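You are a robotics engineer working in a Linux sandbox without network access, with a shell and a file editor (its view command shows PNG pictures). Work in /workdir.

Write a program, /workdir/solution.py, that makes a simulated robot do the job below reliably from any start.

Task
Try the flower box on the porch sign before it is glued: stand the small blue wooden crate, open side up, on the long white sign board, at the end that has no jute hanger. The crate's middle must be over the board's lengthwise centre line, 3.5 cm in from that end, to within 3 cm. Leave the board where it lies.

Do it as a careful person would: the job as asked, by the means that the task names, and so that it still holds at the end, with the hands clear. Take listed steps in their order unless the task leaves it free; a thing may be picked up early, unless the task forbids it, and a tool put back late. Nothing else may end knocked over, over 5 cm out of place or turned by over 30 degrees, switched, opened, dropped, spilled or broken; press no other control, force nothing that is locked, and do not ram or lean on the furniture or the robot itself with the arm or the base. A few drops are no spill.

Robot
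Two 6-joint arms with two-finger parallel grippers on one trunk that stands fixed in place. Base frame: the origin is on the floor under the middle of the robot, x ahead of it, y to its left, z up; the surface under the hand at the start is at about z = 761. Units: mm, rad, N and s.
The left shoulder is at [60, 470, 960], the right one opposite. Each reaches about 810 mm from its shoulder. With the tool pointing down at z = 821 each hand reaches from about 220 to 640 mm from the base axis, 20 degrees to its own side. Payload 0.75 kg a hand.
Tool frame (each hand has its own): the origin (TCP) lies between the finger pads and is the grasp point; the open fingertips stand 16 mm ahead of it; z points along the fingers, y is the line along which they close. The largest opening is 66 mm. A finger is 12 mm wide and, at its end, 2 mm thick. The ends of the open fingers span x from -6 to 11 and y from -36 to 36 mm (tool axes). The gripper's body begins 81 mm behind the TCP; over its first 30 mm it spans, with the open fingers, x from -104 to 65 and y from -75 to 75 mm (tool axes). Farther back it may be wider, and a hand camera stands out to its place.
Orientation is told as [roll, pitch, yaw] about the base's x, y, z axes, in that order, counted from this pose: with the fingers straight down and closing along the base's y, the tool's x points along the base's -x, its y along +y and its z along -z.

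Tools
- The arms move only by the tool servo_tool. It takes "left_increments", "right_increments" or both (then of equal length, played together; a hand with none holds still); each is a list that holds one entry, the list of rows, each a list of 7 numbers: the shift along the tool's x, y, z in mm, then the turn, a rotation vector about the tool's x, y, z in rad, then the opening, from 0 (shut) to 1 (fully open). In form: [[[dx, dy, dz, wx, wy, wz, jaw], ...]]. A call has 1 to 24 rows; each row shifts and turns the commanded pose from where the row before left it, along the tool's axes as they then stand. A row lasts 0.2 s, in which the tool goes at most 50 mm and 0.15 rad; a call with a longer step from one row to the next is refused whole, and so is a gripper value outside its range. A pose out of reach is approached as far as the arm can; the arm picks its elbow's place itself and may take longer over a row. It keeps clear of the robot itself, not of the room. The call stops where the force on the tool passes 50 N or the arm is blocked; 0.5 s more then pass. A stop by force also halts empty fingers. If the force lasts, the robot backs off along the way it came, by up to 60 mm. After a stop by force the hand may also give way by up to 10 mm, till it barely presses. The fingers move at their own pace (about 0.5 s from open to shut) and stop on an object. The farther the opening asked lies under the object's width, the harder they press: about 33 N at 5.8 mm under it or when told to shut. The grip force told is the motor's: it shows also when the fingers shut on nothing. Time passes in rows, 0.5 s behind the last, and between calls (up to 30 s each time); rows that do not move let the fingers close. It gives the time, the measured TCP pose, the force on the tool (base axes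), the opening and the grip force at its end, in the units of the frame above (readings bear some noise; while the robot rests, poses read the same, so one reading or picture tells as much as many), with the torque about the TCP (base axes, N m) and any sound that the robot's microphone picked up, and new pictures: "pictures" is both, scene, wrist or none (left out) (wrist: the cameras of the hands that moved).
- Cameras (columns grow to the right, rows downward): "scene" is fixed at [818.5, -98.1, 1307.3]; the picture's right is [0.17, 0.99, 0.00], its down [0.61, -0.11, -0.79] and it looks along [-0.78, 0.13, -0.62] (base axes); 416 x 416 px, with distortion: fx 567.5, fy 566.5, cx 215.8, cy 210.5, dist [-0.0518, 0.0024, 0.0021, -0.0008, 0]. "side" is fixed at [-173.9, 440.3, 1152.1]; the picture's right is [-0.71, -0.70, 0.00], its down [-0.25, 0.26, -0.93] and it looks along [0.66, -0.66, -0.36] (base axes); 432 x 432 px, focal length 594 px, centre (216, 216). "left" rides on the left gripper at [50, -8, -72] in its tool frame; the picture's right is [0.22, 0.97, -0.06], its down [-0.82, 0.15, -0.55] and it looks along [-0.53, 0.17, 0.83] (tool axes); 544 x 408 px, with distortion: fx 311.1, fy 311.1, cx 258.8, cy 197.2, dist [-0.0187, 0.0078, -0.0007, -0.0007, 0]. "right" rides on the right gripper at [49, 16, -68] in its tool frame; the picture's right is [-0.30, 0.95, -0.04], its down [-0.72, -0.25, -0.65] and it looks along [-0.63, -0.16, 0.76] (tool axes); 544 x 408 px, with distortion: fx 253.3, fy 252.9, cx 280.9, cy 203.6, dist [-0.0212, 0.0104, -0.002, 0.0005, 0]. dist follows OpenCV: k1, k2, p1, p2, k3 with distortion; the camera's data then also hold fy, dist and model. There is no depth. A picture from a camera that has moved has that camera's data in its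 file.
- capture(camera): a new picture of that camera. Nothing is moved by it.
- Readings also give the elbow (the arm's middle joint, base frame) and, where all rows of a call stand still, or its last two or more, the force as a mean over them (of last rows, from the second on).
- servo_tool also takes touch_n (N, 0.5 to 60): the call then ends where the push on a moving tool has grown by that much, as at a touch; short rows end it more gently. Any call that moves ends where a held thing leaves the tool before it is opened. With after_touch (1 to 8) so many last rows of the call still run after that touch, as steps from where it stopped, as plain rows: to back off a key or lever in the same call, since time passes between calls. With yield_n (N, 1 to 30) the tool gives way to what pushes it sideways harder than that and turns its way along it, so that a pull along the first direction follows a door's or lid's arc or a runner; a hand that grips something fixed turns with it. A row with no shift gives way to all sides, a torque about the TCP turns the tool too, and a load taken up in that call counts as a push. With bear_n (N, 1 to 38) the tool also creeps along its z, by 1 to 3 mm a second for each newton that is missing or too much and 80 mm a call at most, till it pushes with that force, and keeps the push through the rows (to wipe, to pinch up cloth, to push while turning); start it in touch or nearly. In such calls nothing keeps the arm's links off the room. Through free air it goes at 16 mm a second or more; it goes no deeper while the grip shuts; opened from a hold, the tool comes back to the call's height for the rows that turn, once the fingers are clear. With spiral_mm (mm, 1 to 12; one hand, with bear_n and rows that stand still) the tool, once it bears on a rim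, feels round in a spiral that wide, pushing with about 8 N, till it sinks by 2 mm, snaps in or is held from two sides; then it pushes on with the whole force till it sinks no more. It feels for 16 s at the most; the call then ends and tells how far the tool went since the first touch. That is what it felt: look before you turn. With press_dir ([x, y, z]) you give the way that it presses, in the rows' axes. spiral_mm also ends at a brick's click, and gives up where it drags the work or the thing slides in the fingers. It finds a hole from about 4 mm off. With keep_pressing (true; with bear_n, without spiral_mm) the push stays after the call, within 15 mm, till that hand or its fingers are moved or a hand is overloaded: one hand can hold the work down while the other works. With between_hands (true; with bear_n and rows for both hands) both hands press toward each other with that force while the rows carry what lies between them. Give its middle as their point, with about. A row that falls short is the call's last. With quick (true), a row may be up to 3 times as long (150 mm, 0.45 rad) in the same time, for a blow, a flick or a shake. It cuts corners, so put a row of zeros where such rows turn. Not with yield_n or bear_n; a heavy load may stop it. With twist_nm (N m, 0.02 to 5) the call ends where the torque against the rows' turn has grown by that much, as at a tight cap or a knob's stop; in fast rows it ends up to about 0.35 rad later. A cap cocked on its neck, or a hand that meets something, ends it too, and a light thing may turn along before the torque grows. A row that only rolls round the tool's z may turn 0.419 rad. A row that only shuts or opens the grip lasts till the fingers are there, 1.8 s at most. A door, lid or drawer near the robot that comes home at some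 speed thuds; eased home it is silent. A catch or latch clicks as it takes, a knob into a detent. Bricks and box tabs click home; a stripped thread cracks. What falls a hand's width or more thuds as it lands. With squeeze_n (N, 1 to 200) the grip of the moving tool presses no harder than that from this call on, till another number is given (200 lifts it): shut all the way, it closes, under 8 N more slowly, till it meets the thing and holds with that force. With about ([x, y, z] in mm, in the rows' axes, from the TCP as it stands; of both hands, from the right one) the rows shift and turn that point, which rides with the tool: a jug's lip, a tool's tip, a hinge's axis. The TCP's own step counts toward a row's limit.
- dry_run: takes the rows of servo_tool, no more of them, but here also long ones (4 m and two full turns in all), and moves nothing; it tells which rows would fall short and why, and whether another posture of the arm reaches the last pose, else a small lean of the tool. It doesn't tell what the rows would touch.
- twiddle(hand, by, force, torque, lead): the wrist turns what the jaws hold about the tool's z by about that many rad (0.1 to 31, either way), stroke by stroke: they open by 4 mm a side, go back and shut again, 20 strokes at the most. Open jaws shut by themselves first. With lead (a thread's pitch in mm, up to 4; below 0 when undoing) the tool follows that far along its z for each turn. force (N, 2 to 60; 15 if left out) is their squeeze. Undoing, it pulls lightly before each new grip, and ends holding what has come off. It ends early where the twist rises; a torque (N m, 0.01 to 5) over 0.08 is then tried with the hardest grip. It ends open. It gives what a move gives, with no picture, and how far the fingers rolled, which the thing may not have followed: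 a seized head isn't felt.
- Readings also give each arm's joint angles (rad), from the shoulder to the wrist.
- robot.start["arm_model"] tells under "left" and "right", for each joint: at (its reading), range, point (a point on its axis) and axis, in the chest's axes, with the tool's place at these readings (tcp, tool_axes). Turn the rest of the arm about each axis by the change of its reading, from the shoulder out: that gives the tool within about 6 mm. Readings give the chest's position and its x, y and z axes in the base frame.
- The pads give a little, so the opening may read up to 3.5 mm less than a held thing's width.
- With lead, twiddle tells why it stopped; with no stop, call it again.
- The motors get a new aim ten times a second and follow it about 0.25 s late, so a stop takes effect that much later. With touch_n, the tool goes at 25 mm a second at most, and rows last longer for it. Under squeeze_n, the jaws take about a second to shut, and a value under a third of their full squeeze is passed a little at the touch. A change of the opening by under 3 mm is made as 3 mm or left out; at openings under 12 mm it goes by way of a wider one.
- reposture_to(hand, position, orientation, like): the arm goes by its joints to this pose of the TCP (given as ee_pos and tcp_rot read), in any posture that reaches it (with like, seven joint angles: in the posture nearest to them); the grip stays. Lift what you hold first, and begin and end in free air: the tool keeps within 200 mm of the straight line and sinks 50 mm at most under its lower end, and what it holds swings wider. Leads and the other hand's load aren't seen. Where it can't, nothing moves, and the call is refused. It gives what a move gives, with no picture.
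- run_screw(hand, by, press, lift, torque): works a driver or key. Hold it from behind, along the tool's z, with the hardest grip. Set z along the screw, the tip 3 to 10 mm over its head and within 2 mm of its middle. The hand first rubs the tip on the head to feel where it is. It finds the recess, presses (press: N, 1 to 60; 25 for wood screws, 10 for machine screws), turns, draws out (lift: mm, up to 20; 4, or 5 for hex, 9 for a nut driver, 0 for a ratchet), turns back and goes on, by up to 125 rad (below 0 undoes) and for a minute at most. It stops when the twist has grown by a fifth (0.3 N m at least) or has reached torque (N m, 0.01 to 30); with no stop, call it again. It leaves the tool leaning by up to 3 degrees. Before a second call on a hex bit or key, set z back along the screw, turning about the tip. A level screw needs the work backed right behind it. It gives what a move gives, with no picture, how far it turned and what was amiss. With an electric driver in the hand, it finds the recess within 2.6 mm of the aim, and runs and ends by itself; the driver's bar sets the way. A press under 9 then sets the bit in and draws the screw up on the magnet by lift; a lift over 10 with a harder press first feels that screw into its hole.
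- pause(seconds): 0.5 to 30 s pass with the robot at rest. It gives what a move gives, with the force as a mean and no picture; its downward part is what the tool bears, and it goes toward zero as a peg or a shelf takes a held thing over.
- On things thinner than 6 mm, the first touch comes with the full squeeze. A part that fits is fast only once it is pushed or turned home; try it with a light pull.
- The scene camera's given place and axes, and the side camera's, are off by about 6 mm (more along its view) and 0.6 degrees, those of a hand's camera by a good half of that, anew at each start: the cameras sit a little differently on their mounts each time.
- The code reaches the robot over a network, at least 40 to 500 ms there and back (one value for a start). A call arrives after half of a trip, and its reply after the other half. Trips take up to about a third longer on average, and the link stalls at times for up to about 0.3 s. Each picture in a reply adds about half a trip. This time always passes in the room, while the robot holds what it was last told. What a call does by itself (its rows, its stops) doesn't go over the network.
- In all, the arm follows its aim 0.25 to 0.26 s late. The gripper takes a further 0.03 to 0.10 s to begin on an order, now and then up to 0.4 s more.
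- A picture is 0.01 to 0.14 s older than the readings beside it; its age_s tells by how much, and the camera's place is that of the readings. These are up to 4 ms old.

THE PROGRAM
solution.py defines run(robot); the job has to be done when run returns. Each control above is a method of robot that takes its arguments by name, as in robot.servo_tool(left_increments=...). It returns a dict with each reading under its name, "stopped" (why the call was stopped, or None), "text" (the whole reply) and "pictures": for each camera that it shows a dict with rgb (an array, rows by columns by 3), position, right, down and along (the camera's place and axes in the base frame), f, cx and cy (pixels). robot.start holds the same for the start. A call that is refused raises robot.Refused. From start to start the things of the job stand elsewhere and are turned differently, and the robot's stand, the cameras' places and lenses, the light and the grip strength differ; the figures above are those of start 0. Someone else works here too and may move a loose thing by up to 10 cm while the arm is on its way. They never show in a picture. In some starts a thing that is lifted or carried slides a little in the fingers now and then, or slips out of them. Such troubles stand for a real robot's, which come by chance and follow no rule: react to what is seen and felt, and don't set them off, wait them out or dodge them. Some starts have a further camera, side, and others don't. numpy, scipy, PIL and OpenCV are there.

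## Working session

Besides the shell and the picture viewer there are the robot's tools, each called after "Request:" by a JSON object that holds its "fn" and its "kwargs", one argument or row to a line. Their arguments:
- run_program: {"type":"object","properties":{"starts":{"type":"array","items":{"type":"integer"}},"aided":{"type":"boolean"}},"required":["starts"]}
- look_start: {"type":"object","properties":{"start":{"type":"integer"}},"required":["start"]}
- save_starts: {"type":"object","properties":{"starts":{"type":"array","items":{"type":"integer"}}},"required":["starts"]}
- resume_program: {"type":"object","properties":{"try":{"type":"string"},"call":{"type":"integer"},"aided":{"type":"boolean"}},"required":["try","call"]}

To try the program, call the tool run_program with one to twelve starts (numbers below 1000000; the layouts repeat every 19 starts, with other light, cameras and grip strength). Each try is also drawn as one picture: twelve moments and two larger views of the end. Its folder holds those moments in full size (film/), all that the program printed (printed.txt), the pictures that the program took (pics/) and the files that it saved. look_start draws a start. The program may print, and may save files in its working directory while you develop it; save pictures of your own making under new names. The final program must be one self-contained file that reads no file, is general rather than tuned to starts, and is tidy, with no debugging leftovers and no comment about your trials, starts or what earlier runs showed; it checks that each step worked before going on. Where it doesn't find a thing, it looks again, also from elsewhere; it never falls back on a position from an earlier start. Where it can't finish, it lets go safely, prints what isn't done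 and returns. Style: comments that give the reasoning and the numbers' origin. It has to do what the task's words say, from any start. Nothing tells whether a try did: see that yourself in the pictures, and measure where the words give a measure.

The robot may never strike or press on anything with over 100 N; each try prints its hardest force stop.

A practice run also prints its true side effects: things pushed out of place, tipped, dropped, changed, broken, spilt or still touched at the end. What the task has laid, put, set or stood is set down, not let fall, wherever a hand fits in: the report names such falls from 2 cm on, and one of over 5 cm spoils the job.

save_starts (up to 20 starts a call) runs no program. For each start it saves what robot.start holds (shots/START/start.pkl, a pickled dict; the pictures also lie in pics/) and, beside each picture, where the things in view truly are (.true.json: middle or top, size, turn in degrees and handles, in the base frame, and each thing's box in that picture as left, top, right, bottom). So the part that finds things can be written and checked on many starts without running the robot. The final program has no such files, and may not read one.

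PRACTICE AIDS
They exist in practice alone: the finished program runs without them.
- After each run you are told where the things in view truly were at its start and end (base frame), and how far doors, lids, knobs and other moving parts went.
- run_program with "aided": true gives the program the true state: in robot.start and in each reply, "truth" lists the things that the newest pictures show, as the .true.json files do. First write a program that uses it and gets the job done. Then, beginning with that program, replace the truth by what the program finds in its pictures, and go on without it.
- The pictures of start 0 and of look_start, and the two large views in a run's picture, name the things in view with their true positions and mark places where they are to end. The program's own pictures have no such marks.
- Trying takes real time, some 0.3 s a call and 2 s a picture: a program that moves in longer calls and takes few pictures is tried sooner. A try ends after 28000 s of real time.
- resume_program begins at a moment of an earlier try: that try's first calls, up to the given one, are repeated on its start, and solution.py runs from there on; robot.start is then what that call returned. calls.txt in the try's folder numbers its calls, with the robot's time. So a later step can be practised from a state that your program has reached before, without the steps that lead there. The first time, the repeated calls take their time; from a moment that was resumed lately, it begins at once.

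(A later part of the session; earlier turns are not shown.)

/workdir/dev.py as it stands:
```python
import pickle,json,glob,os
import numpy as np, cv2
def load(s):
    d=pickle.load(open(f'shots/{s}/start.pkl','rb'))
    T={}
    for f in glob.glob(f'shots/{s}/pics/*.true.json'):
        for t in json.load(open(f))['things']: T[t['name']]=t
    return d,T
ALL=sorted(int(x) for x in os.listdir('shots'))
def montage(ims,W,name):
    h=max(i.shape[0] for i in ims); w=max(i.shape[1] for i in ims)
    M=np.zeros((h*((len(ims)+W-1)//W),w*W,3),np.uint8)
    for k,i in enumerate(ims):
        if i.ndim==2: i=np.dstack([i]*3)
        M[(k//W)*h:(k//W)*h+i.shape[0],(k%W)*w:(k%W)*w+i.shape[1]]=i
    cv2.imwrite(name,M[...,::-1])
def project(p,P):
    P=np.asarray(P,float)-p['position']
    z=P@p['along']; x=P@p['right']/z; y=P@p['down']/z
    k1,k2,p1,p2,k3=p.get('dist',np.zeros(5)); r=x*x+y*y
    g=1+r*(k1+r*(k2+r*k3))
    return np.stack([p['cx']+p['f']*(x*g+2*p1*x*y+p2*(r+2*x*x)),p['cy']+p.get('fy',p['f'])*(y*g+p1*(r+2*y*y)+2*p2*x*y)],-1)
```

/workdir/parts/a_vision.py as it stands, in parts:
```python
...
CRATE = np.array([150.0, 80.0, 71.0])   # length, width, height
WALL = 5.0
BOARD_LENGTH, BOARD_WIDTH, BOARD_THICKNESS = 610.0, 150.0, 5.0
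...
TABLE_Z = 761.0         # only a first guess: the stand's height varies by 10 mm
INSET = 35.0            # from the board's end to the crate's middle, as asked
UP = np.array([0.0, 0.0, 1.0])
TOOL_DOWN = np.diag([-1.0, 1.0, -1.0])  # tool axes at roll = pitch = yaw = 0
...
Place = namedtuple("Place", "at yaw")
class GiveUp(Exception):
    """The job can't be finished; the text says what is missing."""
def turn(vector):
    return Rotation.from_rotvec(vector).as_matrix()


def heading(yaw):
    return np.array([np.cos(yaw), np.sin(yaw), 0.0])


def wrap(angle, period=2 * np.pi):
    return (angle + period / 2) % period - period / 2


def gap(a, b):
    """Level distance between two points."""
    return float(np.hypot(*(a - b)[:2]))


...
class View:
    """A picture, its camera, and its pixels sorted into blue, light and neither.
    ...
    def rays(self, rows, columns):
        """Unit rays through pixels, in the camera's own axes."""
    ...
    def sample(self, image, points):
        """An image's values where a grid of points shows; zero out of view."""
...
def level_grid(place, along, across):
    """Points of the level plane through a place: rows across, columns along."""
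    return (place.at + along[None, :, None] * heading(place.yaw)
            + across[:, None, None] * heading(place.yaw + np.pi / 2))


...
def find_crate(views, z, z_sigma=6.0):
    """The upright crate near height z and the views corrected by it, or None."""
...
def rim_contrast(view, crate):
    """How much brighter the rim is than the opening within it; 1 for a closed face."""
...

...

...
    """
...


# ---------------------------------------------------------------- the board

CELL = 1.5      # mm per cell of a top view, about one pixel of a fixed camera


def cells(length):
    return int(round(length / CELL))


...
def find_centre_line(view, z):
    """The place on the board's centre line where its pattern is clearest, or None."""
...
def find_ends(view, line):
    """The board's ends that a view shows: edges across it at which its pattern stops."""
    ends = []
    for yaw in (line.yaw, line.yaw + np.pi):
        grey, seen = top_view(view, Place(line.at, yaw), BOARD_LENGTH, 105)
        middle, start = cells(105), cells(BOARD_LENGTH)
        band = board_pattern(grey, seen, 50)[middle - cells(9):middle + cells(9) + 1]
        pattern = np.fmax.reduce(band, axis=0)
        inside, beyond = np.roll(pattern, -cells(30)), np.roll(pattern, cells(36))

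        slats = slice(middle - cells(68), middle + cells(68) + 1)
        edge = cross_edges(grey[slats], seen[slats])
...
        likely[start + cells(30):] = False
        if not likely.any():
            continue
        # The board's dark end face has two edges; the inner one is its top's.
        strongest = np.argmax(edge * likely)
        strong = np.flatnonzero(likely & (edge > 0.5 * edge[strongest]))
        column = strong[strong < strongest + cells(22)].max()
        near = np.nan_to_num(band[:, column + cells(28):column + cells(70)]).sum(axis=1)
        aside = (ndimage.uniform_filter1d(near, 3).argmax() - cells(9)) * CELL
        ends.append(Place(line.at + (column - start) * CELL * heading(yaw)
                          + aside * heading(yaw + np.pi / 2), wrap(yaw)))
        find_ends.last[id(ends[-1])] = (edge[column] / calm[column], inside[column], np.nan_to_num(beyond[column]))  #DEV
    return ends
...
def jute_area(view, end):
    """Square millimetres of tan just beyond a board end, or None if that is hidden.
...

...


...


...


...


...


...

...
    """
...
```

```bash
cd /workdir; python3 - <<'E'
s=open('parts/a_vision.py').read()
old=s[s.index("        edge /= np.median("):s.index("        likely[start + cells(30):] = False")]
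s=s.replace(old,'''        # An end is abrupt: many times as strong as what lies just inside it,
        # which a soft shadow is not. The table beyond it may be hidden.
        calm = np.roll(ndimage.median_filter(edge, cells(14)), -cells(15)) + 0.002
        likely = ((edge == ndimage.maximum_filter1d(edge, 3)) & (edge > 5 * calm)
                  & (inside > 0.7) & ~(beyond > inside - 0.7))
''')
s=s.replace("(edge[column], inside[column]","(edge[column] / calm[column], inside[column]")
s+='''

def other_end(end):
    return Place(end.at + BOARD_LENGTH * heading(end.yaw), wrap(end.yaw + np.pi))


def same_end(a, b, within):
    return gap(a.at, b.at) < within and abs(wrap(a.yaw - b.yaw)) < 0.6


def relative_to(place, points):
    """Points as seen from a place: along its heading, to its left, above it."""
    return (points - place.at) @ turn(UP * place.yaw)


def off_crate(crate, points):
    """Level distance of points from the crate's footprint (< 0: within it)."""
    return (abs(relative_to(crate, points)[..., :2]) - CRATE[:2] / 2).max(axis=-1)


def off_board(end, points):
    """Level distance of points from the board (< 0: over it)."""
    half = np.array([BOARD_LENGTH, BOARD_WIDTH]) / 2
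    return (abs(relative_to(end, points)[..., :2] - [half[0], 0]) - half).max(axis=-1)


def find_clutter(views, crate, end, z):
    """Points of the table round the crate on which small dark things lie.

    Dark patches that reach a picture's frame are the robot or the floor. A
    point that another view shows as bare only lay behind something.
    """
    steps = np.arange(-500.0, 500, 4)
    points = level_grid(Place(np.array([*crate.at[:2], z]), 0.0), steps, steps)
    taken, bare = np.zeros((2, len(steps), len(steps)), bool)
    for view in views:
        dark = ~view.light & ~ndimage.binary_dilation(ndimage.binary_fill_holes(view.blue),
                                                      iterations=3)
        labels = ndimage.label(ndimage.binary_opening(dark))[0]
        frame = np.concatenate([[0], labels[1], labels[-2], labels[:, 1], labels[:, -2]])
        taken |= view.sample(~np.isin(labels, frame), points) > 0.5
        bare |= ndimage.minimum_filter(view.sample(view.light, points), 9) > 0.5
    # Right beside the crate and the board, their own shadows are dark.
    apart = (off_crate(crate, points) > 12) & (off_board(end, points) > 18)
    return points[taken & ~bare & apart]
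'''
open('parts/a_vision.py','w').write(s)
E
cat > parts/b_motion.py <<'E'


# ----------------------------------------------------------------- planning

SHOULDERS = {"left": np.array([60.0, 470.0, 960.0]), "right": np.array([60.0, -470.0, 960.0])}
WRIST_TO_TCP = 200.0    # from the arm model, whose two long links add up to 606;
EASY_REACH, FULL_REACH = 555.0, 580.0   # the shoulder's limit leaves this much of it
GRIP_DEPTH = 27.0       # TCP under the rim: the pads then span an end wall's grip hole
STAND_OFFS = (135.0, 70.0)  # back along the fingers: whole crate in view; tips over the rim
LOW_CARRY = 26.0        # clears the board with the crate hanging 5 degrees askew
HIGH_CARRY = 75.0       # clears small things such as a wall hook

# `offset` and `axes` are the tool's pose in the crate's own axes.
Grip = namedtuple("Grip", "hand wall lean yaw offset axes")
Plan = namedtuple("Plan", "cost grip target")


def tool_axes(yaw, lean):
    """Fingers down, but leaning away from the hand's camera, then turned by yaw."""
    return turn(UP * yaw) @ TOOL_DOWN @ turn([0, -lean, 0])


def all_grips():
    """Each hand on the middle of each wall, either way round.

    A lean within the wall's plane keeps the pads flat on it and adds reach.
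    Along a long wall, more than 10 degrees would bring the camera onto the rim.
    """
    for hand, wall, way, degrees in itertools.product(
            SHOULDERS, range(4), (-1, 1), (0, 10, -10, 20, -20)):
        if wall % 2 and degrees > 10:
            continue
        offset = heading(wall * np.pi / 2) * (CRATE[wall % 2] - WALL) / 2
        yaw, lean = (wall + way) * np.pi / 2, np.radians(degrees)
        yield Grip(hand, wall, lean, yaw, offset + UP * (CRATE[2] - GRIP_DEPTH),
                   tool_axes(yaw, lean))


def tool_pose(grip, crate, stand_off=0.0):
    rotation = turn(UP * crate.yaw)
    axes = rotation @ grip.axes
    return crate.at + rotation @ grip.offset - stand_off * axes[:, 2], axes


def to_wrist(hand, position, axes):
    return position - WRIST_TO_TCP * axes[:, 2] - SHOULDERS[hand]


def strain(grip, crate, tool_yaw):
    """Cost of holding the crate there: it grows as the arm nears full stretch."""
    wrist = to_wrist(grip.hand, *tool_pose(grip, crate))
    above = to_wrist(grip.hand, *tool_pose(grip, crate, STAND_OFFS[0]))
    reach = max(np.linalg.norm(wrist), np.linalg.norm(above) - 15)
    # The last joint turns 3.05 rad either way from the arm's own plane.
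    roll = tool_yaw - np.arctan2(wrist[1], wrist[0])
    if not 190 < reach < FULL_REACH or abs(roll) > 2.75 or abs(tool_yaw) > 2.9:
        return np.inf
    return max(reach - 500, 0) / 50 + max(reach - EASY_REACH, 0) / 4


def clearance(crate, clutter):
    return off_crate(crate, clutter).min(initial=np.inf)


def plan_move(crate, target, clutter, failed=()):
    """The easiest grip that takes the crate to the target, either end first."""
    best = Plan(np.inf, None, target)
    least_turn = wrap(target.yaw - crate.yaw, np.pi)
    toward = (target.at - crate.at) / (gap(target.at, crate.at) + 50)
    for grip in all_grips():
        tool_yaw = wrap(crate.yaw + grip.yaw)
        cost = strain(grip, crate, tool_yaw)
        if cost >= best.cost:
            continue
        outward = heading(crate.yaw + grip.wall * np.pi / 2)
        outer_finger = tool_pose(grip, crate)[0] + 35 * outward
        cost += 2.5 * abs(grip.lean) + 0.3 * abs(tool_yaw)
        cost += 8 * (np.hypot(*(clutter - outer_finger)[:, :2].T) < 35).any()
        # The hand is 150 wide: behind the crate it may meet the table's upstand.
        cost += 0.5 * max(-outward @ toward, 0)
        cost += 2 * failed.count((grip.hand, grip.wall % 2))
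        cost += WALL_BIAS * (grip.wall % 2)  #DEV
        for by in (least_turn, least_turn - np.copysign(np.pi, least_turn)):
            there = Place(target.at, crate.yaw + by)
            total = cost + strain(grip, there, tool_yaw + by) + 0.6 * abs(by)
            if total < best.cost:
                best = Plan(total, grip, there)
    return best
WALL_BIAS = 0  #DEV


def plan_relay(crate, goal, end, clutter, failed=()):
    """A move to a free spot before the board's end, from which a hand gets it on."""
    best = Plan(np.inf, None, goal)
    outline = np.array([[x, y, 0] for x in np.linspace(-0.5, 0.5, 7) for y in (-0.5, 0, 0.5)])
    for aside, share, yaw in itertools.product((-35, 0, 35), (1, 0.75, 0.5, 0),
                                               (end.yaw, goal.yaw)):
        # The table is convex, so it bears what lies between the crate and the board.
        before = end.at - 65 * heading(end.yaw) + aside * heading(end.yaw + np.pi / 2)
        before -= 35 * abs(np.cos(yaw - end.yaw)) * heading(end.yaw) + UP * BOARD_THICKNESS
        spot = Place(crate.at + share * (before - crate.at), yaw)
        footprint = spot.at + outline * CRATE @ turn(UP * yaw).T
        if clearance(spot, clutter) < 15 or off_board(end, footprint).min() < 15:
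            continue
        first = plan_move(crate, spot, clutter, failed)
        if first.cost < best.cost:
            cost = first.cost + plan_move(spot, goal, clutter, failed).cost
            if cost < best.cost:
                best = first._replace(cost=cost)
    return best


# ----------------------------------------------------------------- the arms

class Arm:
    """One arm, moved by its readings.

    Joint friction lets the tool rest up to 13 mm above or below its command,
    so each move starts from the pose that is read and is repeated if need be.
    """

    def __init__(self, robot, hand):
        self.robot, self.hand = robot, hand
        self.reading = robot.start
        self.jaw = 1.0
        self.error = np.eye(3)      # turns the tool's axes as read into the true ones
        self.rest = SHOULDERS[hand] + [210, 0, 100]     # clear of the table and the views

        # The fingers hide the lower half of the hand's picture. The middle of
        # the clear part lies halfway between its top and the fingertips.
        position, axes = self.pose
        view = View(robot.start["pictures"][hand], position)
        self.eye = (view.position - position) @ axes
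        top = view.rays([0], [view.matrix[0, 2]])[0] @ view.axes @ axes
        tips = np.array([0, 0, 16]) - self.eye
        self.gaze = top + tips / np.linalg.norm(tips)

    def read(self, name):
        return self.reading[f"{self.hand}_{name}"]

    @property
    def pose(self):
        axes = Rotation.from_euler("xyz", self.read("tcp_rot")).as_matrix() @ TOOL_DOWN
        return np.array(self.read("ee_pos"), float), self.error @ axes

    @property
    def support(self):
        """Upward force on the tool, joint friction included."""
        return self.reading.get(f"{self.hand}_mean force", self.read("contact_force"))[2]

    @property
    def holds_wall(self):
        """The pads give by about 2 mm on a wall; on nothing they shut to zero."""
        return 0.8 < self.read("width") < 2 * WALL

    def step(self, position, axes, pace=30.0, settle=1):
        """One straight move at `pace` mm a row; False if something stopped it."""
        start, start_axes = self.pose
        spin = Rotation.from_matrix(start_axes.T @ axes).as_rotvec()
        count = int(max(np.linalg.norm(position - start) / pace, np.linalg.norm(spin) / 0.12)) + 1
        rows = [[*((position - start) / count @ start_axes @ turn(spin * i / count)),
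                 *(spin / count), self.jaw] for i in range(count)]
        rows = np.array(rows + [[0] * 6 + [self.jaw]] * settle).tolist()
        for first in range(0, len(rows), 24):
            self.reading = self.robot.servo_tool(
                **{f"{self.hand}_increments": [rows[first:first + 24]]})
            if self.reading["stopped"]:
                return False
        return True

    def move(self, position, axes, pace=30.0, within=8.0):
        """Move until the readings agree; False if the tool is stopped or stays far off."""
        for _ in range(3):
            # Friction alone stays under 20 N: more means the tool rests on something.
            if not self.step(position, axes, pace) or self.support > 20:
                return False
            if np.linalg.norm(self.pose[0] - position) < within:
                break
        return np.linalg.norm(self.pose[0] - position) < within + 15

    def set_jaw(self, jaw):
        self.jaw = jaw
        self.step(*self.pose, settle=3)

    def withdraw(self, clear_z):
        """Draw back along the fingers till the TCP is above a height."""
        position, axes = self.pose
        if position[2] < clear_z - 25:
            self.move(position + axes[:, 2] * (clear_z - position[2]) / axes[2, 2], axes,
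                      pace=20, within=30)

    def park(self):
        if np.linalg.norm(self.pose[0] - self.rest) > 40:
            self.withdraw(TABLE_Z + 200)    # over the crate and the lantern
            self.error = np.eye(3)
            self.move(self.rest, TOOL_DOWN, pace=40, within=35)

    def view(self):
        return View(self.robot.capture(camera=self.hand)["pictures"][self.hand], self.pose[0])

    def look_at(self, point, height):
        """A view of a point with the TCP so high over it, or None if out of reach."""
        self.error = np.eye(3)
        bearing = np.arctan2(*(point - SHOULDERS[self.hand])[1::-1])
        for yaw, lean in itertools.product((0, bearing / 2, bearing), (0, 0.17, 0.35, 0.52)):
            axes = tool_axes(yaw, lean)
            eye, gaze = axes @ self.eye, axes @ self.gaze
            position = point - eye + gaze * (height + eye[2]) / gaze[2]
            if 220 < np.linalg.norm(to_wrist(self.hand, position, axes)) < EASY_REACH:
                self.move(position, axes, pace=40, within=25)
                return self.view()
        return None
E
cat > parts/c_job.py <<'E'


# ------------------------------------------------------------------ the job

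Sighting = namedtuple("Sighting", "view end")


class Job:
    ROUNDS = 10         # each is one look round and one try at moving the crate
    GOOD_ENOUGH = 14.0  # of the 30 mm allowed; the rest is for the cameras' error

    def __init__(self, robot):
        self.robot = robot
        self.arms = {hand: Arm(robot, hand) for hand in SHOULDERS}
        self.fixed = [name for name in robot.start["pictures"] if name not in SHOULDERS]
        self.table_z = TABLE_Z
        self.cameras = {}       # each fixed camera's latest view, corrected by the crate
        self.sightings = {}     # the board's bare end, as each camera last saw it
        self.failed = []        # kinds of grip that didn't work
        self.friction = 0.0     # what the force reads while the tool sinks freely

    # Looking

    def fixed_views(self):
        return {name: View(self.robot.capture(camera=name)["pictures"][name])
                for name in self.fixed}

    def look_at(self, point, height=190.0):
        """A view from above by the nearer hand, with the other out of its way."""
        near, far = ("left", "right") if point[1] > 0 else ("right", "left")
        self.arms[far].park()
        return self.arms[near].look_at(point, height)

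    def search_views(self):
        """Views from over all the table that the arms reach, one at a time."""
        for y, x in itertools.product((-80, -280, 100, 300, 500), (330, 480)):
            view = self.look_at(np.array([x, y, self.table_z]), 260)
            if view is not None:
                yield view

    def see_crate(self, views, z, z_sigma=6.0):
        """The crate and the corrected views by name; (None, views) if it isn't seen."""
        found = find_crate(list(views.values()), z, z_sigma)
        print("  see", list(views), found and found[0], find_crate.last, found and [np.degrees(v.error) for v in found[1] if v.on_hand])  #DEV
        if found is None:
            return None, views
        views = dict(zip(views, found[1]))
        self.cameras.update({name: views[name] for name in self.fixed if name in views})
        return found[0], views

    def survey(self):
        """Find the standing crate with the fixed cameras, then also from above."""
        for arm in self.arms.values():
            arm.park()
        fixed = self.fixed_views()
        crate, views = self.see_crate(fixed, self.table_z)
        if crate is None:
            for view in self.search_views():
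                crate, views = self.see_crate({"hand": view}, self.table_z)
                if crate is not None:
                    break
            else:
                raise GiveUp("no upright blue crate was found")
        above = self.look_at(crate.at + UP * CRATE[2], 150)
        if above is not None:
            closer, more = self.see_crate({**fixed, "hand": above}, self.table_z)
            if closer is None:      # the views disagree: the crate has moved between them
                closer, more = self.see_crate({**self.fixed_views(), "hand": above}, self.table_z)
            if closer is not None:
                return closer, more
        return crate, views

    def see_board(self, view):
        """The board's centre line (or None) and its ends, as far as a view shows them."""
        line = find_centre_line(view, self.table_z + BOARD_THICKNESS)
        ends = [] if line is None else find_ends(view, line)
        print("  board", "hand" if view.on_hand else "fixed", round(find_centre_line.last, 1), [(e, np.array(find_ends.last[id(e)])) for e in ends])  #DEV
        return line, ends

    def inspect_end(self, expected):
        """From close by: the sighting of an end (or None) and how much jute lies there."""
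        jute = None
        for inward, height in ((30, 190), (70, 250)):
            view = self.look_at(expected.at + inward * heading(expected.yaw), height)
            if view is None:
                continue
            for end in self.see_board(view)[1]:
                if same_end(end, expected, 150):
                    return Sighting(view, end), jute_area(view, end)
            if jute is None:
                jute = jute_area(view, expected)
        return None, jute

    def find_board(self, views):
        """Find the board, and look at both its ends to tell which has no hanger."""
        seen = {name: self.see_board(views[name])[1] for name in self.fixed if name in views}
        searched = (end for view in self.search_views() for end in self.see_board(view)[1])
        first = next(itertools.chain(*seen.values(), searched), None)
        if first is None:
            raise GiveUp("the sign board was not found")
        close, jute = self.inspect_end(first)
        bare = close.end if close else first
        far_close, far_jute = self.inspect_end(other_end(bare))
        print("  jute", jute, far_jute)  #DEV
        # The hanger shows as about 500 square mm of tan, a bare end as none.
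        # Seeing one end well is enough, so a hidden one counts as undecided.
        jute, far_jute = (120 if area is None else area for area in (jute, far_jute))
        if abs(jute - far_jute) < 60:
            raise GiveUp("could not tell which end of the board has the hanger")
        if jute > far_jute:
            close, bare = far_close, far_close.end if far_close else other_end(bare)
        # A fixed camera that took an edge for a groove is off by a whole slat.
        self.sightings = {name: Sighting(views[name], end) for name, ends in seen.items()
                          for end in ends if same_end(end, bare, 30)}
        if close:
            self.sightings["hand"] = close
        elif not self.sightings:
            self.sightings["other end"] = Sighting(None, bare)

    def board_end(self):
        """The bare end: the mean of its sightings, under the latest camera corrections.

        Crate and board are thus measured by the same cameras, whose errors
        cancel. A steep view counts more than a flat one, a hand's little.
        """
        z = self.table_z + BOARD_THICKNESS
        points, headings, weights = [], [], []
        for name, (view, end) in self.sightings.items():
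            point, weight = np.array([*end.at[:2], z]), 0.15
            if name in self.cameras:
                now = self.cameras[name]
                ray = (end.at - view.position) @ view.axes.T @ now.axes
                point = now.position + ray * (z - now.position[2]) / ray[2]
                weight = ray[2] ** 2 / (ray @ ray)
            points.append(point)
            headings.append(heading(end.yaw))
            weights.append(weight)
        x, y, _ = np.average(headings, axis=0, weights=weights)
        return Place(np.average(points, axis=0, weights=weights), np.arctan2(y, x))

    def board_has_moved(self, views):
        """Whether more of these views show the board elsewhere than where it was."""
        known, votes = self.board_end(), 0
        for view in views.values():
            line, ends = self.see_board(view)
            if line is not None:
                off = [abs(relative_to(line, known.at)[1])]
                off += [gap(end.at, known.at) for end in ends if same_end(end, known, 200)]
                print("  off", np.array(off))  #DEV
                votes += 1 if max(off) > 18 else -1
        return votes > 0

    def goal(self):
        end = self.board_end()
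        return Place(end.at + INSET * heading(end.yaw), end.yaw + np.pi / 2)

    def note_table_height(self, crate):
        on_board = bool(self.sightings) and off_board(self.board_end(), crate.at) < 0
        self.table_z = crate.at[2] - BOARD_THICKNESS * on_board

    # Handling

    def take_hold(self, grip, crate):
        """Close in by stages, aiming anew from each; the crate's place once it is held."""
        arm = self.arms[grip.hand]
        for other in self.arms.values():
            if other is not arm:
                other.park()
        arm.jaw = 0.85      # 25 mm of room on each side of the wall
        for stand_off in (*STAND_OFFS, 0.0):
            inside = stand_off == 0
            if not arm.move(*tool_pose(grip, crate, stand_off), pace=12 if inside else 25,
                            within=6 if inside else 12):
                self.failed.append((grip.hand, grip.wall % 2))
                return None
            views = {"hand": arm.view(), **self.fixed_views()}
            seen, views = self.see_crate(views, crate.at[2])
            if seen is None:
                return None
            turned = wrap(seen.yaw - crate.yaw, np.pi)
            if gap(seen.at, crate.at) > (25 if stand_off == STAND_OFFS[0] else 12) or abs(turned) > 0.2:
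                return None
            crate = Place(seen.at, crate.yaw + turned)
            arm.error = turn(views["hand"].error)
        self.note_table_height(crate)
        self.friction = max(arm.support, 5.0)
        arm.set_jaw(0.0)
        if not arm.holds_wall:
            self.failed.append((grip.hand, grip.wall % 2))
            return None
        return crate

    def carry(self, grip, crate, target, clutter):
        """Lift the crate and bring it over the target; False as soon as it slips."""
        arm = self.arms[grip.hand]
        gripped = arm.view()
        # Short legs keep the height true and let a slip be seen early.
        legs = int(max(gap(crate.at, target.at) / 45, abs(target.yaw - crate.yaw) / 0.4)) + 1
        way = [Place(crate.at + f * (target.at - crate.at), crate.yaw + f * (target.yaw - crate.yaw))
               for f in np.linspace(0, 1, legs + 1)]
        crowded = [clearance(place, clutter) < 12 for place in way]
        print("  crowded", crowded)  #DEV
        for i, place in enumerate(way):
            height = HIGH_CARRY if any(crowded[max(i - 1, 0):i + 2]) else LOW_CARRY
            aloft = Place(np.array([*place.at[:2], self.table_z + height]), place.yaw)
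            moved = arm.move(*tool_pose(grip, aloft), pace=12, within=8 if i == 0 else 14)
            if not moved or not arm.holds_wall or has_slid(gripped, arm.view()):
                return False
        return True

    def line_up(self, grip):
        """Shift the hanging crate by what the cameras show; False if the board has moved."""
        arm = self.arms[grip.hand]
        position, axes = arm.pose
        views = {"hand": arm.view(), **self.fixed_views()}
        crate, views = self.see_crate(views, position[2] - grip.offset[2])
        if crate is None:
            return
        shift = (self.goal().at - crate.at) * [1, 1, 0]
        print("  shift", shift)  #DEV
        if 4 < np.linalg.norm(shift) < 40:
            arm.step(position + shift, axes, pace=8)

    def set_down(self, arm):
        """Sink in small steps till the crate is borne, then let go and withdraw.

        The arm is soft (about 0.55 N a mm), so a step adds only 3 N. It has
        landed when the tool stops following and the force outgrows friction.
        """
        lowest = self.table_z + CRATE[2] - GRIP_DEPTH - 15
        for _ in range(30):
            position, axes = arm.pose
            if not arm.holds_wall or position[2] < lowest:
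                break
            arm.step(position - 5 * UP, axes, pace=6, settle=2)
            stalled = position[2] - arm.pose[0][2] < 3
            # High above the table, a stall is more likely a sticking joint.
            needed = 4 if position[2] < lowest + 35 else 10
            if stalled and arm.support > self.friction + needed:
                arm.step(arm.pose[0] + 8 * UP, arm.pose[1])     # only takes the push off
                break
        arm.set_jaw(0.6)
        arm.withdraw(self.table_z + 170)

    def move_crate(self, crate, views):
        """One try at moving the crate: onto the board if a hand reaches, else toward it."""
        end, goal = self.board_end(), self.goal()
        clutter = find_clutter(views.values(), crate, end, self.table_z)
        plan = direct = plan_move(crate, goal, clutter, self.failed)
        # Handling it twice is worth it only to spare an arm its full stretch.
        if direct.cost > 6:
            relay = plan_relay(crate, goal, end, clutter, self.failed)
            if relay.cost + 1 < direct.cost:
                plan = relay
        if plan.grip is None:
            raise GiveUp("the crate or the board's end is out of reach")
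        print("  plan", plan is direct, round(plan.cost, 1), plan.grip[:2], np.degrees([plan.grip.lean, wrap(plan.grip.yaw + crate.yaw), plan.target.yaw - crate.yaw]), plan.target, len(clutter))  #DEV
        arm = self.arms[plan.grip.hand]
        crate = self.take_hold(plan.grip, crate)
        if crate is None:
            print("No hold on the crate; looking again.")
            arm.set_jaw(0.85)
            return
        if not self.carry(plan.grip, crate, plan.target, clutter):
            print("The crate slipped or the arm was held up; setting it down.")
        elif plan is direct:
            self.line_up(plan.grip)
        self.set_down(arm)

    def do(self):
        for rounds_left in range(self.ROUNDS, -1, -1):
            crate, views = self.survey()
            self.note_table_height(crate)
            if not self.sightings or self.board_has_moved(views):
                self.find_board(views)
            contrasts = [rim_contrast(view, crate) for view in views.values()]
            print("  rim", contrasts)  #DEV
            # An open top's rim is 1.4 to 4 times as bright as the shade within.
            if max((c for c in contrasts if c is not None), default=np.inf) < 1.25:
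                raise GiveUp("the crate does not stand open side up")
            miss = gap(crate.at, self.goal().at)
            if miss < self.GOOD_ENOUGH:
                print(f"Done: the crate stands on the board, {miss:.0f} mm from its mark.")
                return
            if not rounds_left:
                raise GiveUp(f"the crate is still {miss:.0f} mm from its mark")
            self.move_crate(crate, views)

    def clear_hands(self):
        for arm in self.arms.values():
            if arm.jaw == 0:
                self.set_down(arm)
            arm.park()


def run(robot):
    robot = DevRobot(robot)  #DEV
    job = Job(robot)
    try:
        job.do()
    except (GiveUp, robot.Refused) as reason:
        print(f"Not done: {reason}.")
    job.clear_hands()
    robot.finish()  #DEV
E
python3 - <<'E'
s=open('/workdir/parts/a_vision.py').read()
s=s.replace('''

# ---------------------------------------------------------------- the board
''','''

def has_slid(before, now):
    """Whether the held crate has shifted between two pictures of the hand's camera.

    Held fast, it rides with the camera and covers the same pixels.
    """
    changed = (before.blue & now.light) | (before.light & now.blue)
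    share = ndimage.binary_opening(changed, iterations=2).sum() / max(before.blue.sum(), 1)
    print("  slid", round(share, 3))  #DEV
    return share > 0.08


# ---------------------------------------------------------------- the board
''')
open('/workdir/parts/a_vision.py','w').write(s)
E
cat > parts/d_dev.py <<'E'


import builtins, pickle
np.set_printoptions(precision=1, suppress=True, legacy="1.25")
Place.__repr__ = lambda p: f"<{p.at[0]:.0f} {p.at[1]:.0f} {p.at[2]:.0f} @{np.degrees(p.yaw):.1f}>"
LOG = []
def print(*a):
    LOG.append(" ".join(map(str, a)))
    open("dev.txt", "w").write("\n".join(LOG) + "\n")
    if not LOG[-1].startswith(" "): builtins.print(*a)
class DevRobot:
    def __init__(s, r): s.r = r; s.start = r.start; s.Refused = r.Refused; s.n = 0
    def tr(s, x):
        for t in x.get("truth") or []:
            if t["name"] == "small crate": return f"TRUE {t['centre'][0]:.0f} {t['centre'][1]:.0f} {t['foot_top_z'][0]:.0f} @{t['yaw']:.0f} t{t['tilt']}"
        return ""
    def capture(s, **k):
        s.n += 1
        return s.r.capture(**k)
    def servo_tool(s, **k):
        import sys
        x = s.r.servo_tool(**k); h = "left" if "left_increments" in k else "right"; s.n += 1
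        f = sys._getframe(2)
        if f.f_code.co_name == "move": f = f.f_back
        print(f"   {s.n} {x['clock']:.0f}s", f.f_code.co_name, h[0], np.rint(x[h + "_ee_pos"]).astype(int), "Fz", x.get(h + "_mean force", x[h + "_contact_force"])[2], "w", x[h + "_width"], x["stopped"] or "", s.tr(x))
        return x
    def finish(s): pass
E
cat > build.sh <<'E'
#!/bin/bash
# build.sh dev|final
cd /workdir
if [ "$1" = dev ]; then cat parts/a_vision.py parts/b_motion.py parts/c_job.py parts/d_dev.py > solution.py
else cat parts/a_vision.py parts/b_motion.py parts/c_job.py | grep -v '#DEV' > solution.py; fi
cat parts/a_vision.py parts/b_motion.py parts/c_job.py > sol_lib.py
python3 -c "import solution"
E
chmod +x build.sh; ./build.sh dev
cat > t5.py <<'E'
from dev import *
from sol_lib import *
import time
rng=np.random.default_rng(0); none=np.zeros((0,3))
for s in range(19):
    d,T=load(s); c=T['small crate']; C=np.array([*c['centre'][:2],c['foot_top_z'][0]])
    g=np.array(T['sign board foot end']['top']); u=np.array(T['sign board']['centre'])-g; yaw=np.arctan2(u[1],u[0])
    end=Place(g-38*heading(yaw),yaw); goal=Place(g,yaw+np.pi/2); out=[]
    for k in range(9):
        cr=Place(C+(100*heading(k*np.pi/4) if k else 0),np.radians(c['yaw'])+(rng.uniform(-.4,.4) if k else 0))
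        p=plan_move(cr,goal,none); o=f'{p.cost:.1f}'
        if k==0 and p.grip: o+=f' {p.grip.hand[0]}{p.grip.wall} l{np.degrees(p.grip.lean):.0f} y{np.degrees(wrap(p.grip.yaw+cr.yaw)):.0f} by{np.degrees(p.target.yaw-cr.yaw):.0f}'
        if p.cost>6: t=time.time(); o+=f'/R{plan_relay(cr,goal,end,none).cost:.1f}'; t=time.time()-t
        out.append(o)
    print(s,' | '.join(out))
print(t)
E
python3 t5.py
```

```text
0 2.6 l2 l20 y-3 by-90 | 2.2 | 1.6 | 1.6 | 1.7 | 4.8 | 4.8 | 5.1 | 11.7/R2.4
1 2.6 r2 l20 y-6 by91 | 2.9 | 2.4 | 2.5 | 2.9 | 2.5 | 2.9 | 2.5 | 3.2
2 2.5 r2 l20 y-4 by90 | 1.6 | 0.9 | 1.1 | 1.9 | 2.8 | 2.8 | 2.4 | 2.4
3 2.4 l2 l10 y-7 by90 | 2.0 | 1.4 | 0.8 | 1.3 | 7.1/R1.8 | inf/R1.9 | inf/R1.8 | inf/R1.9
4 10.3 l2 l10 y-6 by91/R3.7 | 12.3/R15.7 | 2.0 | 1.8 | 2.9 | inf/R3.5 | inf/R3.5 | inf/R4.0 | inf/R12.6
5 0.9 l2 l0 y0 by-90 | 0.9 | 0.9 | 0.9 | 0.9 | 1.0 | 1.8 | 2.0 | 1.4
6 9.0 r2 l20 y4 by90/R1.3 | 4.9 | 1.6 | 1.4 | 2.4 | 8.8/R1.3 | 9.2/R1.6 | 9.1/R1.4 | inf/R1.8
7 3.1 l2 l10 y2 by90 | 2.6 | 0.9 | 1.1 | 2.1 | 6.0/R2.8 | inf/R3.2 | inf/R3.3 | 9.4/R3.7
8 6.4 r2 l20 y-5 by90/R2.4 | 11.4/R2.9 | 3.6 | 3.2 | 6.3/R2.2 | 6.5/R2.5 | 6.7/R2.7 | 6.3/R2.3 | 6.3/R2.6
9 1.6 l2 l0 y5 by90 | 1.0 | 0.9 | 1.0 | 1.1 | 7.6/R1.3 | 9.2/R1.3 | 9.2/R1.3 | 2.4
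10 inf/R2.6 | inf/R2.9 | 2.5 | 2.0 | inf/R2.4 | inf/R2.7 | inf/R2.6 | inf/R2.6 | inf/R2.5
11 1.9 r2 l20 y-3 by90 | 2.1 | 1.8 | 1.7 | 1.7 | 2.2 | 1.7 | 1.7 | 1.7
12 1.2 l2 l0 y2 by90 | 1.3 | 0.8 | 0.9 | 0.9 | 1.8 | 2.8 | 7.9/R2.2 | 2.2
13 7.6 r2 l20 y6 by90/R3.1 | inf/R4.1 | 3.7 | 3.2 | 7.5/R2.7 | 7.9/R3.0 | 7.6/R2.7 | 7.6/R3.1 | inf/R4.0
14 1.7 r2 l10 y-4 by90 | 1.6 | 2.1 | 1.6 | 1.7 | 1.6 | 2.0 | 1.6 | 2.0
15 2.4 l2 l20 y1 by-90 | 1.9 | 1.0 | 0.8 | 1.6 | 5.5 | 8.5/R2.1 | 8.2/R1.8 | 9.3/R2.2
16 1.0 l2 l0 y-2 by90 | 1.1 | 1.1 | 0.9 | 0.9 | 1.2 | 2.3 | 2.2 | 1.4
17 1.8 l2 l0 y3 by90 | 1.1 | 0.9 | 0.8 | 1.3 | 5.3 | 5.3 | 5.2 | 2.5
18 1.8 l2 l10 y6 by90 | 1.5 | 0.9 | 1.0 | 0.9 | 2.4 | inf/R2.1 | inf/R2.5 | 3.5
0.1587517261505127
```

Request:
{"fn": "run_program", "kwargs": {
  "starts": [0,4,9,10],
  "aided": true
}}

```text
start 0: the program ran to its end; ended at 96 s after 58 calls; force stops 0; side effects: none; picture: runs/006_start0/film.png
truly, at the start (base frame, mm): small crate middle [387.0, -76.0, 797.0], turned -93.0 degrees; sign board foot end top [373.0, 103.0, 766.0], turned -93.0 degrees; number seven middle [519.0, 36.0, 764.0], turned -8.0 degrees; glue gun plug middle [407.0, -424.0, 828.0], turned 177.0 degrees; small hook middle [573.0, -132.0, 786.0], turned -51.0 degrees; number three middle [573.0, 146.0, 764.0], turned -26.0 degrees; number four middle [552.0, -37.0, 765.0], turned -17.0 degrees; hot glue stick middle [544.0, -277.0, 766.0], turned -1.0 degrees; battery tealight middle [562.0, 245.0, 778.0], turned -97.0 degrees; sign board middle [387.0, 368.0, 765.0], turned -93.0 degrees; glue gun cord middle [467.0, -390.0, 767.0]; small lantern middle [572.0, 342.0, 822.0], turned -93.0 degrees
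truly, at the end (base frame, mm): small crate middle [373.0, 99.0, 802.0], turned -179.0 degrees; sign board foot end top [373.0, 103.0, 766.0], turned -93.0 degrees; glue gun plug middle [407.0, -424.0, 828.0], turned 177.0 degrees; sign board middle [387.0, 368.0, 765.0], turned -93.0 degrees; glue gun cord middle [467.0, -390.0, 767.0]; lantern ring middle [572.0, 342.0, 897.0], turned to -0.0 degrees (shut -95.0, open 95.0); small lantern middle [572.0, 342.0, 822.0], turned -93.0 degrees; paint dish middle [555.0, 504.0, 774.0], turned -93.0 degrees; hot glue stick middle [544.0, -277.0, 766.0], turned -1.0 degrees
truly, parts that move: tealight switch slides from 0 (shut) to 6 (open) mm: 0 at the start, 0 to 0 on the way, 0 at the end; lantern door turns from 0 (shut) to 130 (open) degrees: 0 at the start, 0 to 0 on the way, 0 at the end; lantern ring turns from -95 (shut) to 95 (open) degrees: -0 at the start, -0 to -0 on the way, -0 at the end
Done: the crate stands on the board, 5 mm from its mark.

start 4: the program ran to its end; ended at 75 s after 59 calls; force stops 0; side effects: none; picture: runs/006_start4/film.png
truly, at the start (base frame, mm): small crate middle [411.0, -58.0, 805.0], turned -96.0 degrees; sign board foot end top [485.0, 81.0, 774.0], turned -95.0 degrees; sign board middle [510.0, 345.0, 773.0], turned -96.0 degrees; small hook middle [605.0, -170.0, 795.0], turned -103.0 degrees; battery tealight middle [628.0, 272.0, 787.0], turned -119.0 degrees; number seven middle [617.0, 22.0, 773.0], turned -48.0 degrees; tool drawer middle [523.0, -46.0, 669.0], slid to 0.0 (shut 0.0, open 320.0); number four middle [677.0, -86.0, 773.0], turned -15.0 degrees; hot glue stick middle [641.0, -306.0, 775.0], turned -4.0 degrees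; number three middle [683.0, 110.0, 773.0], turned 28.0 degrees
truly, at the end (base frame, mm): small crate middle [486.0, 77.0, 810.0], turned -7.0 degrees; sign board foot end top [485.0, 81.0, 774.0], turned -95.0 degrees; glue gun plug middle [498.0, -448.0, 837.0], turned 174.0 degrees; sign board middle [510.0, 345.0, 773.0], turned -96.0 degrees; glue gun cord middle [559.0, -416.0, 775.0]
truly, parts that move: tool drawer slides from 0 (shut) to 320 (open) mm: 0 at the start, 0 to 0 on the way, 0 at the end; lantern door turns from 0 (shut) to 130 (open) degrees: 0 at the start, 0 to 0 on the way, 0 at the end; lantern ring turns from -95 (shut) to 95 (open) degrees: -0 at the start, -0 to -0 on the way, -0 at the end; tealight switch slides from 0 (shut) to 6 (open) mm: 0 at the start, 0 to 0 on the way, 0 at the end
Done: the crate stands on the board, 4 mm from its mark.

start 9: the program ran to its end; ended at 106 s after 66 calls; force stops 0; side effects: none; picture: runs/006_start9/film.png
truly, at the start (base frame, mm): small crate middle [256.0, -84.0, 790.0], turned -85.0 degrees; sign board foot end top [355.0, 135.0, 759.0], turned -85.0 degrees; lantern ring middle [485.0, 426.0, 890.0], turned to -0.0 degrees (shut -95.0, open 95.0); small lantern middle [485.0, 426.0, 815.0], turned -129.0 degrees; battery tealight middle [465.0, 335.0, 771.0], turned -71.0 degrees; tealight switch middle [445.0, 331.0, 762.0], slid to 0.0 (shut 0.0, open 6.0); lantern door middle [457.0, 446.0, 800.0], turned to 0.0 degrees (shut 0.0, open 130.0); number three middle [545.0, 224.0, 757.0], turned 51.0 degrees; sign board middle [333.0, 399.0, 758.0], turned -85.0 degrees; number seven middle [535.0, 126.0, 757.0], turned 1.0 degrees; glue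 stick stub middle [592.0, 480.0, 759.0], turned 42.0 degrees; glue gun plug middle [462.0, -383.0, 821.0], turned -175.0 degrees; hot glue stick middle [578.0, -218.0, 759.0], turned 7.0 degrees; number four middle [536.0, 9.0, 758.0], turned 6.0 degrees; small hook middle [594.0, -55.0, 780.0], turned -37.0 degrees; paint dish middle [480.0, 557.0, 767.0], turned -85.0 degrees
truly, at the end (base frame, mm): small crate middle [366.0, 128.0, 795.0], turned 7.0 degrees; sign board foot end top [355.0, 135.0, 759.0], turned -85.0 degrees; lantern ring middle [485.0, 426.0, 890.0], turned to -0.0 degrees (shut -95.0, open 95.0); sign board middle [333.0, 399.0, 758.0], turned -85.0 degrees; lantern door middle [457.0, 446.0, 800.0], turned to 0.0 degrees (shut 0.0, open 130.0); small lantern middle [485.0, 426.0, 815.0], turned -129.0 degrees; paint dish middle [480.0, 557.0, 767.0], turned -85.0 degrees; battery tealight middle [465.0, 335.0, 771.0], turned -71.0 degrees; glue gun cord middle [517.0, -341.0, 760.0]; jute hanger middle [304.0, 744.0, 757.0]; paint dish middle [575.0, 564.0, 767.0], turned -85.0 degrees; glue stick stub middle [592.0, 480.0, 759.0], turned 42.0 degrees
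truly, parts that move: lantern ring turns from -95 (shut) to 95 (open) degrees: -0 at the start, -0 to -0 on the way, -0 at the end; tealight switch slides from 0 (shut) to 6 (open) mm: 0 at the start, 0 to 0 on the way, 0 at the end; lantern door turns from 0 (shut) to 130 (open) degrees: 0 at the start, 0 to 0 on the way, 0 at the end; tool drawer slides from 0 (shut) to 320 (open) mm: 0 at the start, 0 to 0 on the way, 0 at the end
Done: the crate stands on the board, 13 mm from its mark.

start 10: the program ran to its end; ended at 161 s after 120 calls; force stops 0; side effects: none; picture: runs/006_start10/film.png
truly, at the start (base frame, mm): small crate middle [356.0, -164.0, 796.0], turned -92.0 degrees; sign board foot end top [440.0, 118.0, 765.0], turned -92.0 degrees; number three middle [573.0, 155.0, 764.0], turned 20.0 degrees; number four middle [584.0, 1.0, 764.0], turned -56.0 degrees; lantern ring middle [594.0, 382.0, 897.0], turned to -0.0 degrees (shut -95.0, open 95.0); sign board middle [449.0, 383.0, 764.0], turned -92.0 degrees; lantern door middle [561.0, 389.0, 806.0], turned to 0.0 degrees (shut 0.0, open 130.0); small hook middle [540.0, -121.0, 786.0], turned -127.0 degrees; number seven middle [656.0, 87.0, 764.0], turned -55.0 degrees; small lantern middle [594.0, 382.0, 822.0], turned -105.0 degrees; battery tealight middle [646.0, 278.0, 778.0], turned -46.0 degrees; glue gun cord middle [544.0, -373.0, 766.0]; hot glue stick middle [619.0, -259.0, 766.0], turned 0.0 degrees
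truly, at the end (base frame, mm): small crate middle [441.0, 110.0, 801.0], turned -4.0 degrees; sign board foot end top [440.0, 118.0, 765.0], turned -92.0 degrees; sign board middle [449.0, 383.0, 764.0], turned -92.0 degrees; lantern ring middle [594.0, 382.0, 897.0], turned to -0.0 degrees (shut -95.0, open 95.0); lantern door middle [561.0, 389.0, 806.0], turned to 0.0 degrees (shut 0.0, open 130.0); small lantern middle [594.0, 382.0, 822.0], turned -105.0 degrees; jute hanger middle [462.0, 729.0, 763.0]; paint dish middle [614.0, 522.0, 774.0], turned -92.0 degrees
truly, parts that move: lantern ring turns from -95 (shut) to 95 (open) degrees: -0 at the start, -0 to -0 on the way, -0 at the end; lantern door turns from 0 (shut) to 130 (open) degrees: 0 at the start, 0 to 0 on the way, 0 at the end; tool drawer slides from 0 (shut) to 320 (open) mm: 0 at the start, 0 to 0 on the way, 0 at the end
No hold on the crate; looking again.
Done: the crate stands on the board, 7 mm from its mark.
```

```bash
cd /workdir; cat > show.sh <<'E'
#!/bin/bash
sed -E "s/array//g; s/(0\.[0-9]{2})[0-9]{5,}/\1/g; s/([0-9]\.[0-9])[0-9]{5,}/\1/g; s/'//g; s/[][()]//g; s/  +/ /g; s/hand, scene, side/HSS/; s/,//g" /workdir/runs/$1/dev.txt
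E
chmod +x show.sh; ./show.sh 006_start9 | grep -v -E 'park|look_at'
```

```text
 1 1s withdraw l 474 315 950 Fz -8.5 w 66.0 TRUE 256 -84 754 @-85 t0
 see scene side <257 -93 762 @93.8> 0.94 
 see scene side hand <261 -88 755 @94.1> 0.96 -1.  -1.  -3.6
 board fixed 1.9 <361 91 760 @94.5> 95.5 1.4 0.  dtype=float32
 board fixed 1.7 <365 86 760 @95.0> 53.1 2.2 -0.8 dtype=float32
 board hand 2.3 <358 97 760 @87.5> 39.1 2.7 -1.3 dtype=float32
 board hand 0.1 
 board hand 0.4 
 jute 0 252
 rim 1.9 1.4 2.5
 plan True 1.7 left 0 0. 4.1 88.6 <359 127 760 @182.7> 677
 15 35s take_hold l 269 62 936 Fz -3.8 w 55.9 TRUE 256 -84 754 @-85 t0
 16 37s take_hold l 260 -12 926 Fz -4.2 w 55.9 TRUE 256 -84 754 @-85 t0
 see HSS <255 -89 755 @93.1> 0.96 -2.4 -0.  3.8
 20 41s take_hold l 254 -16 873 Fz 5.9 w 55.9 TRUE 256 -84 754 @-85 t0
 see HSS <256 -86 753 @93.1> 0.95 -1.4 -1.5 4.1
 24 45s take_hold l 247 -13 795 Fz 3.6 w 55.9 TRUE 256 -84 754 @-85 t0
 see HSS <250 -85 752 @92.7> 0.96 -0.5 -2.1 3.7
 28 49s set_jaw l 247 -13 795 Fz 6.87 w 2.8 TRUE 256 -84 754 @-85 t0
 crowded False False False False False False False
 30 52s carry l 246 -6 800 Fz -6.3 w 2.8 TRUE 255 -77 754 @-85 t2
 31 53s carry l 247 -10 816 Fz -9.2 w 2.8 TRUE 257 -80 770 @-85 t2
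 slid 0.003
 33 56s carry l 250 16 827 Fz -5.1 w 2.8 TRUE 278 -50 783 @-70 t1
 slid 0.006
 35 58s carry l 248 46 823 Fz -7.0 w 2.8 TRUE 294 -10 774 @-54 t3
 slid 0.008
 37 60s carry l 253 69 823 Fz -6.3 w 2.8 TRUE 311 26 772 @-39 t3
 slid 0.011
 39 63s carry l 260 90 822 Fz -6.6 w 2.8 TRUE 327 64 768 @-24 t5
 slid 0.01
 41 65s carry l 270 106 822 Fz -6.1 w 2.8 TRUE 343 98 767 @-9 t5
 slid 0.011
 43 67s carry l 289 122 822 Fz -6.4 w 2.8 TRUE 361 134 765 @6 t6
 slid 0.008
 see HSS <356 126 774 @0.5> 0.94 -3.7 -2.1 -0.8
 shift -2.3 1.5 -0. 
 48 71s set_down l 289 121 821 Fz -3.16 w 2.8 TRUE 361 133 765 @6 t5
 49 73s set_down l 290 121 820 Fz -0.51 w 2.8 TRUE 362 133 765 @6 t5
 50 74s set_down l 291 119 819 Fz 2.02 w 2.8 TRUE 363 131 766 @6 t4
 51 76s set_down l 292 119 818 Fz 4.57 w 2.8 TRUE 364 131 765 @6 t4
 52 77s set_down l 292 118 814 Fz 5.27 w 2.8 TRUE 364 130 762 @6 t4
 53 79s set_down l 292 118 809 Fz 5.94 w 2.8 TRUE 365 130 758 @6 t3
 54 80s set_down l 292 118 806 Fz 6.82 w 2.8 TRUE 365 130 759 @6 t2
 55 82s set_down l 293 117 802 Fz 10.44 w 2.8 TRUE 366 129 759 @7 t1
 56 84s set_down l 294 116 802 Fz 16.84 w 2.8 TRUE 367 128 759 @7 t0
 57 85s set_down l 294 116 802 Fz 6.2 w 2.8 TRUE 367 128 759 @7 t0
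 58 87s set_jaw l 292 119 801 Fz 4.37 w 39.8 TRUE 366 128 759 @7 t0
 59 89s withdraw l 289 126 903 Fz -8.7 w 39.8 TRUE 366 128 759 @7 t0
 60 91s withdraw l 291 124 960 Fz -9.8 w 39.8 TRUE 366 128 759 @7 t0
 see scene side <368 127 755 @6.5> 0.94 
 see scene side hand <371 127 754 @5.7> 0.95 -1.  0.3 5.4
 board fixed 1.8 
 off 1.2
 board fixed 1.3 
 off 0.2
 board hand 2.4 
 off 0.1
 rim 3.3 2.6 1.6
Done: the crate stands on the board 13 mm from its mark.
```

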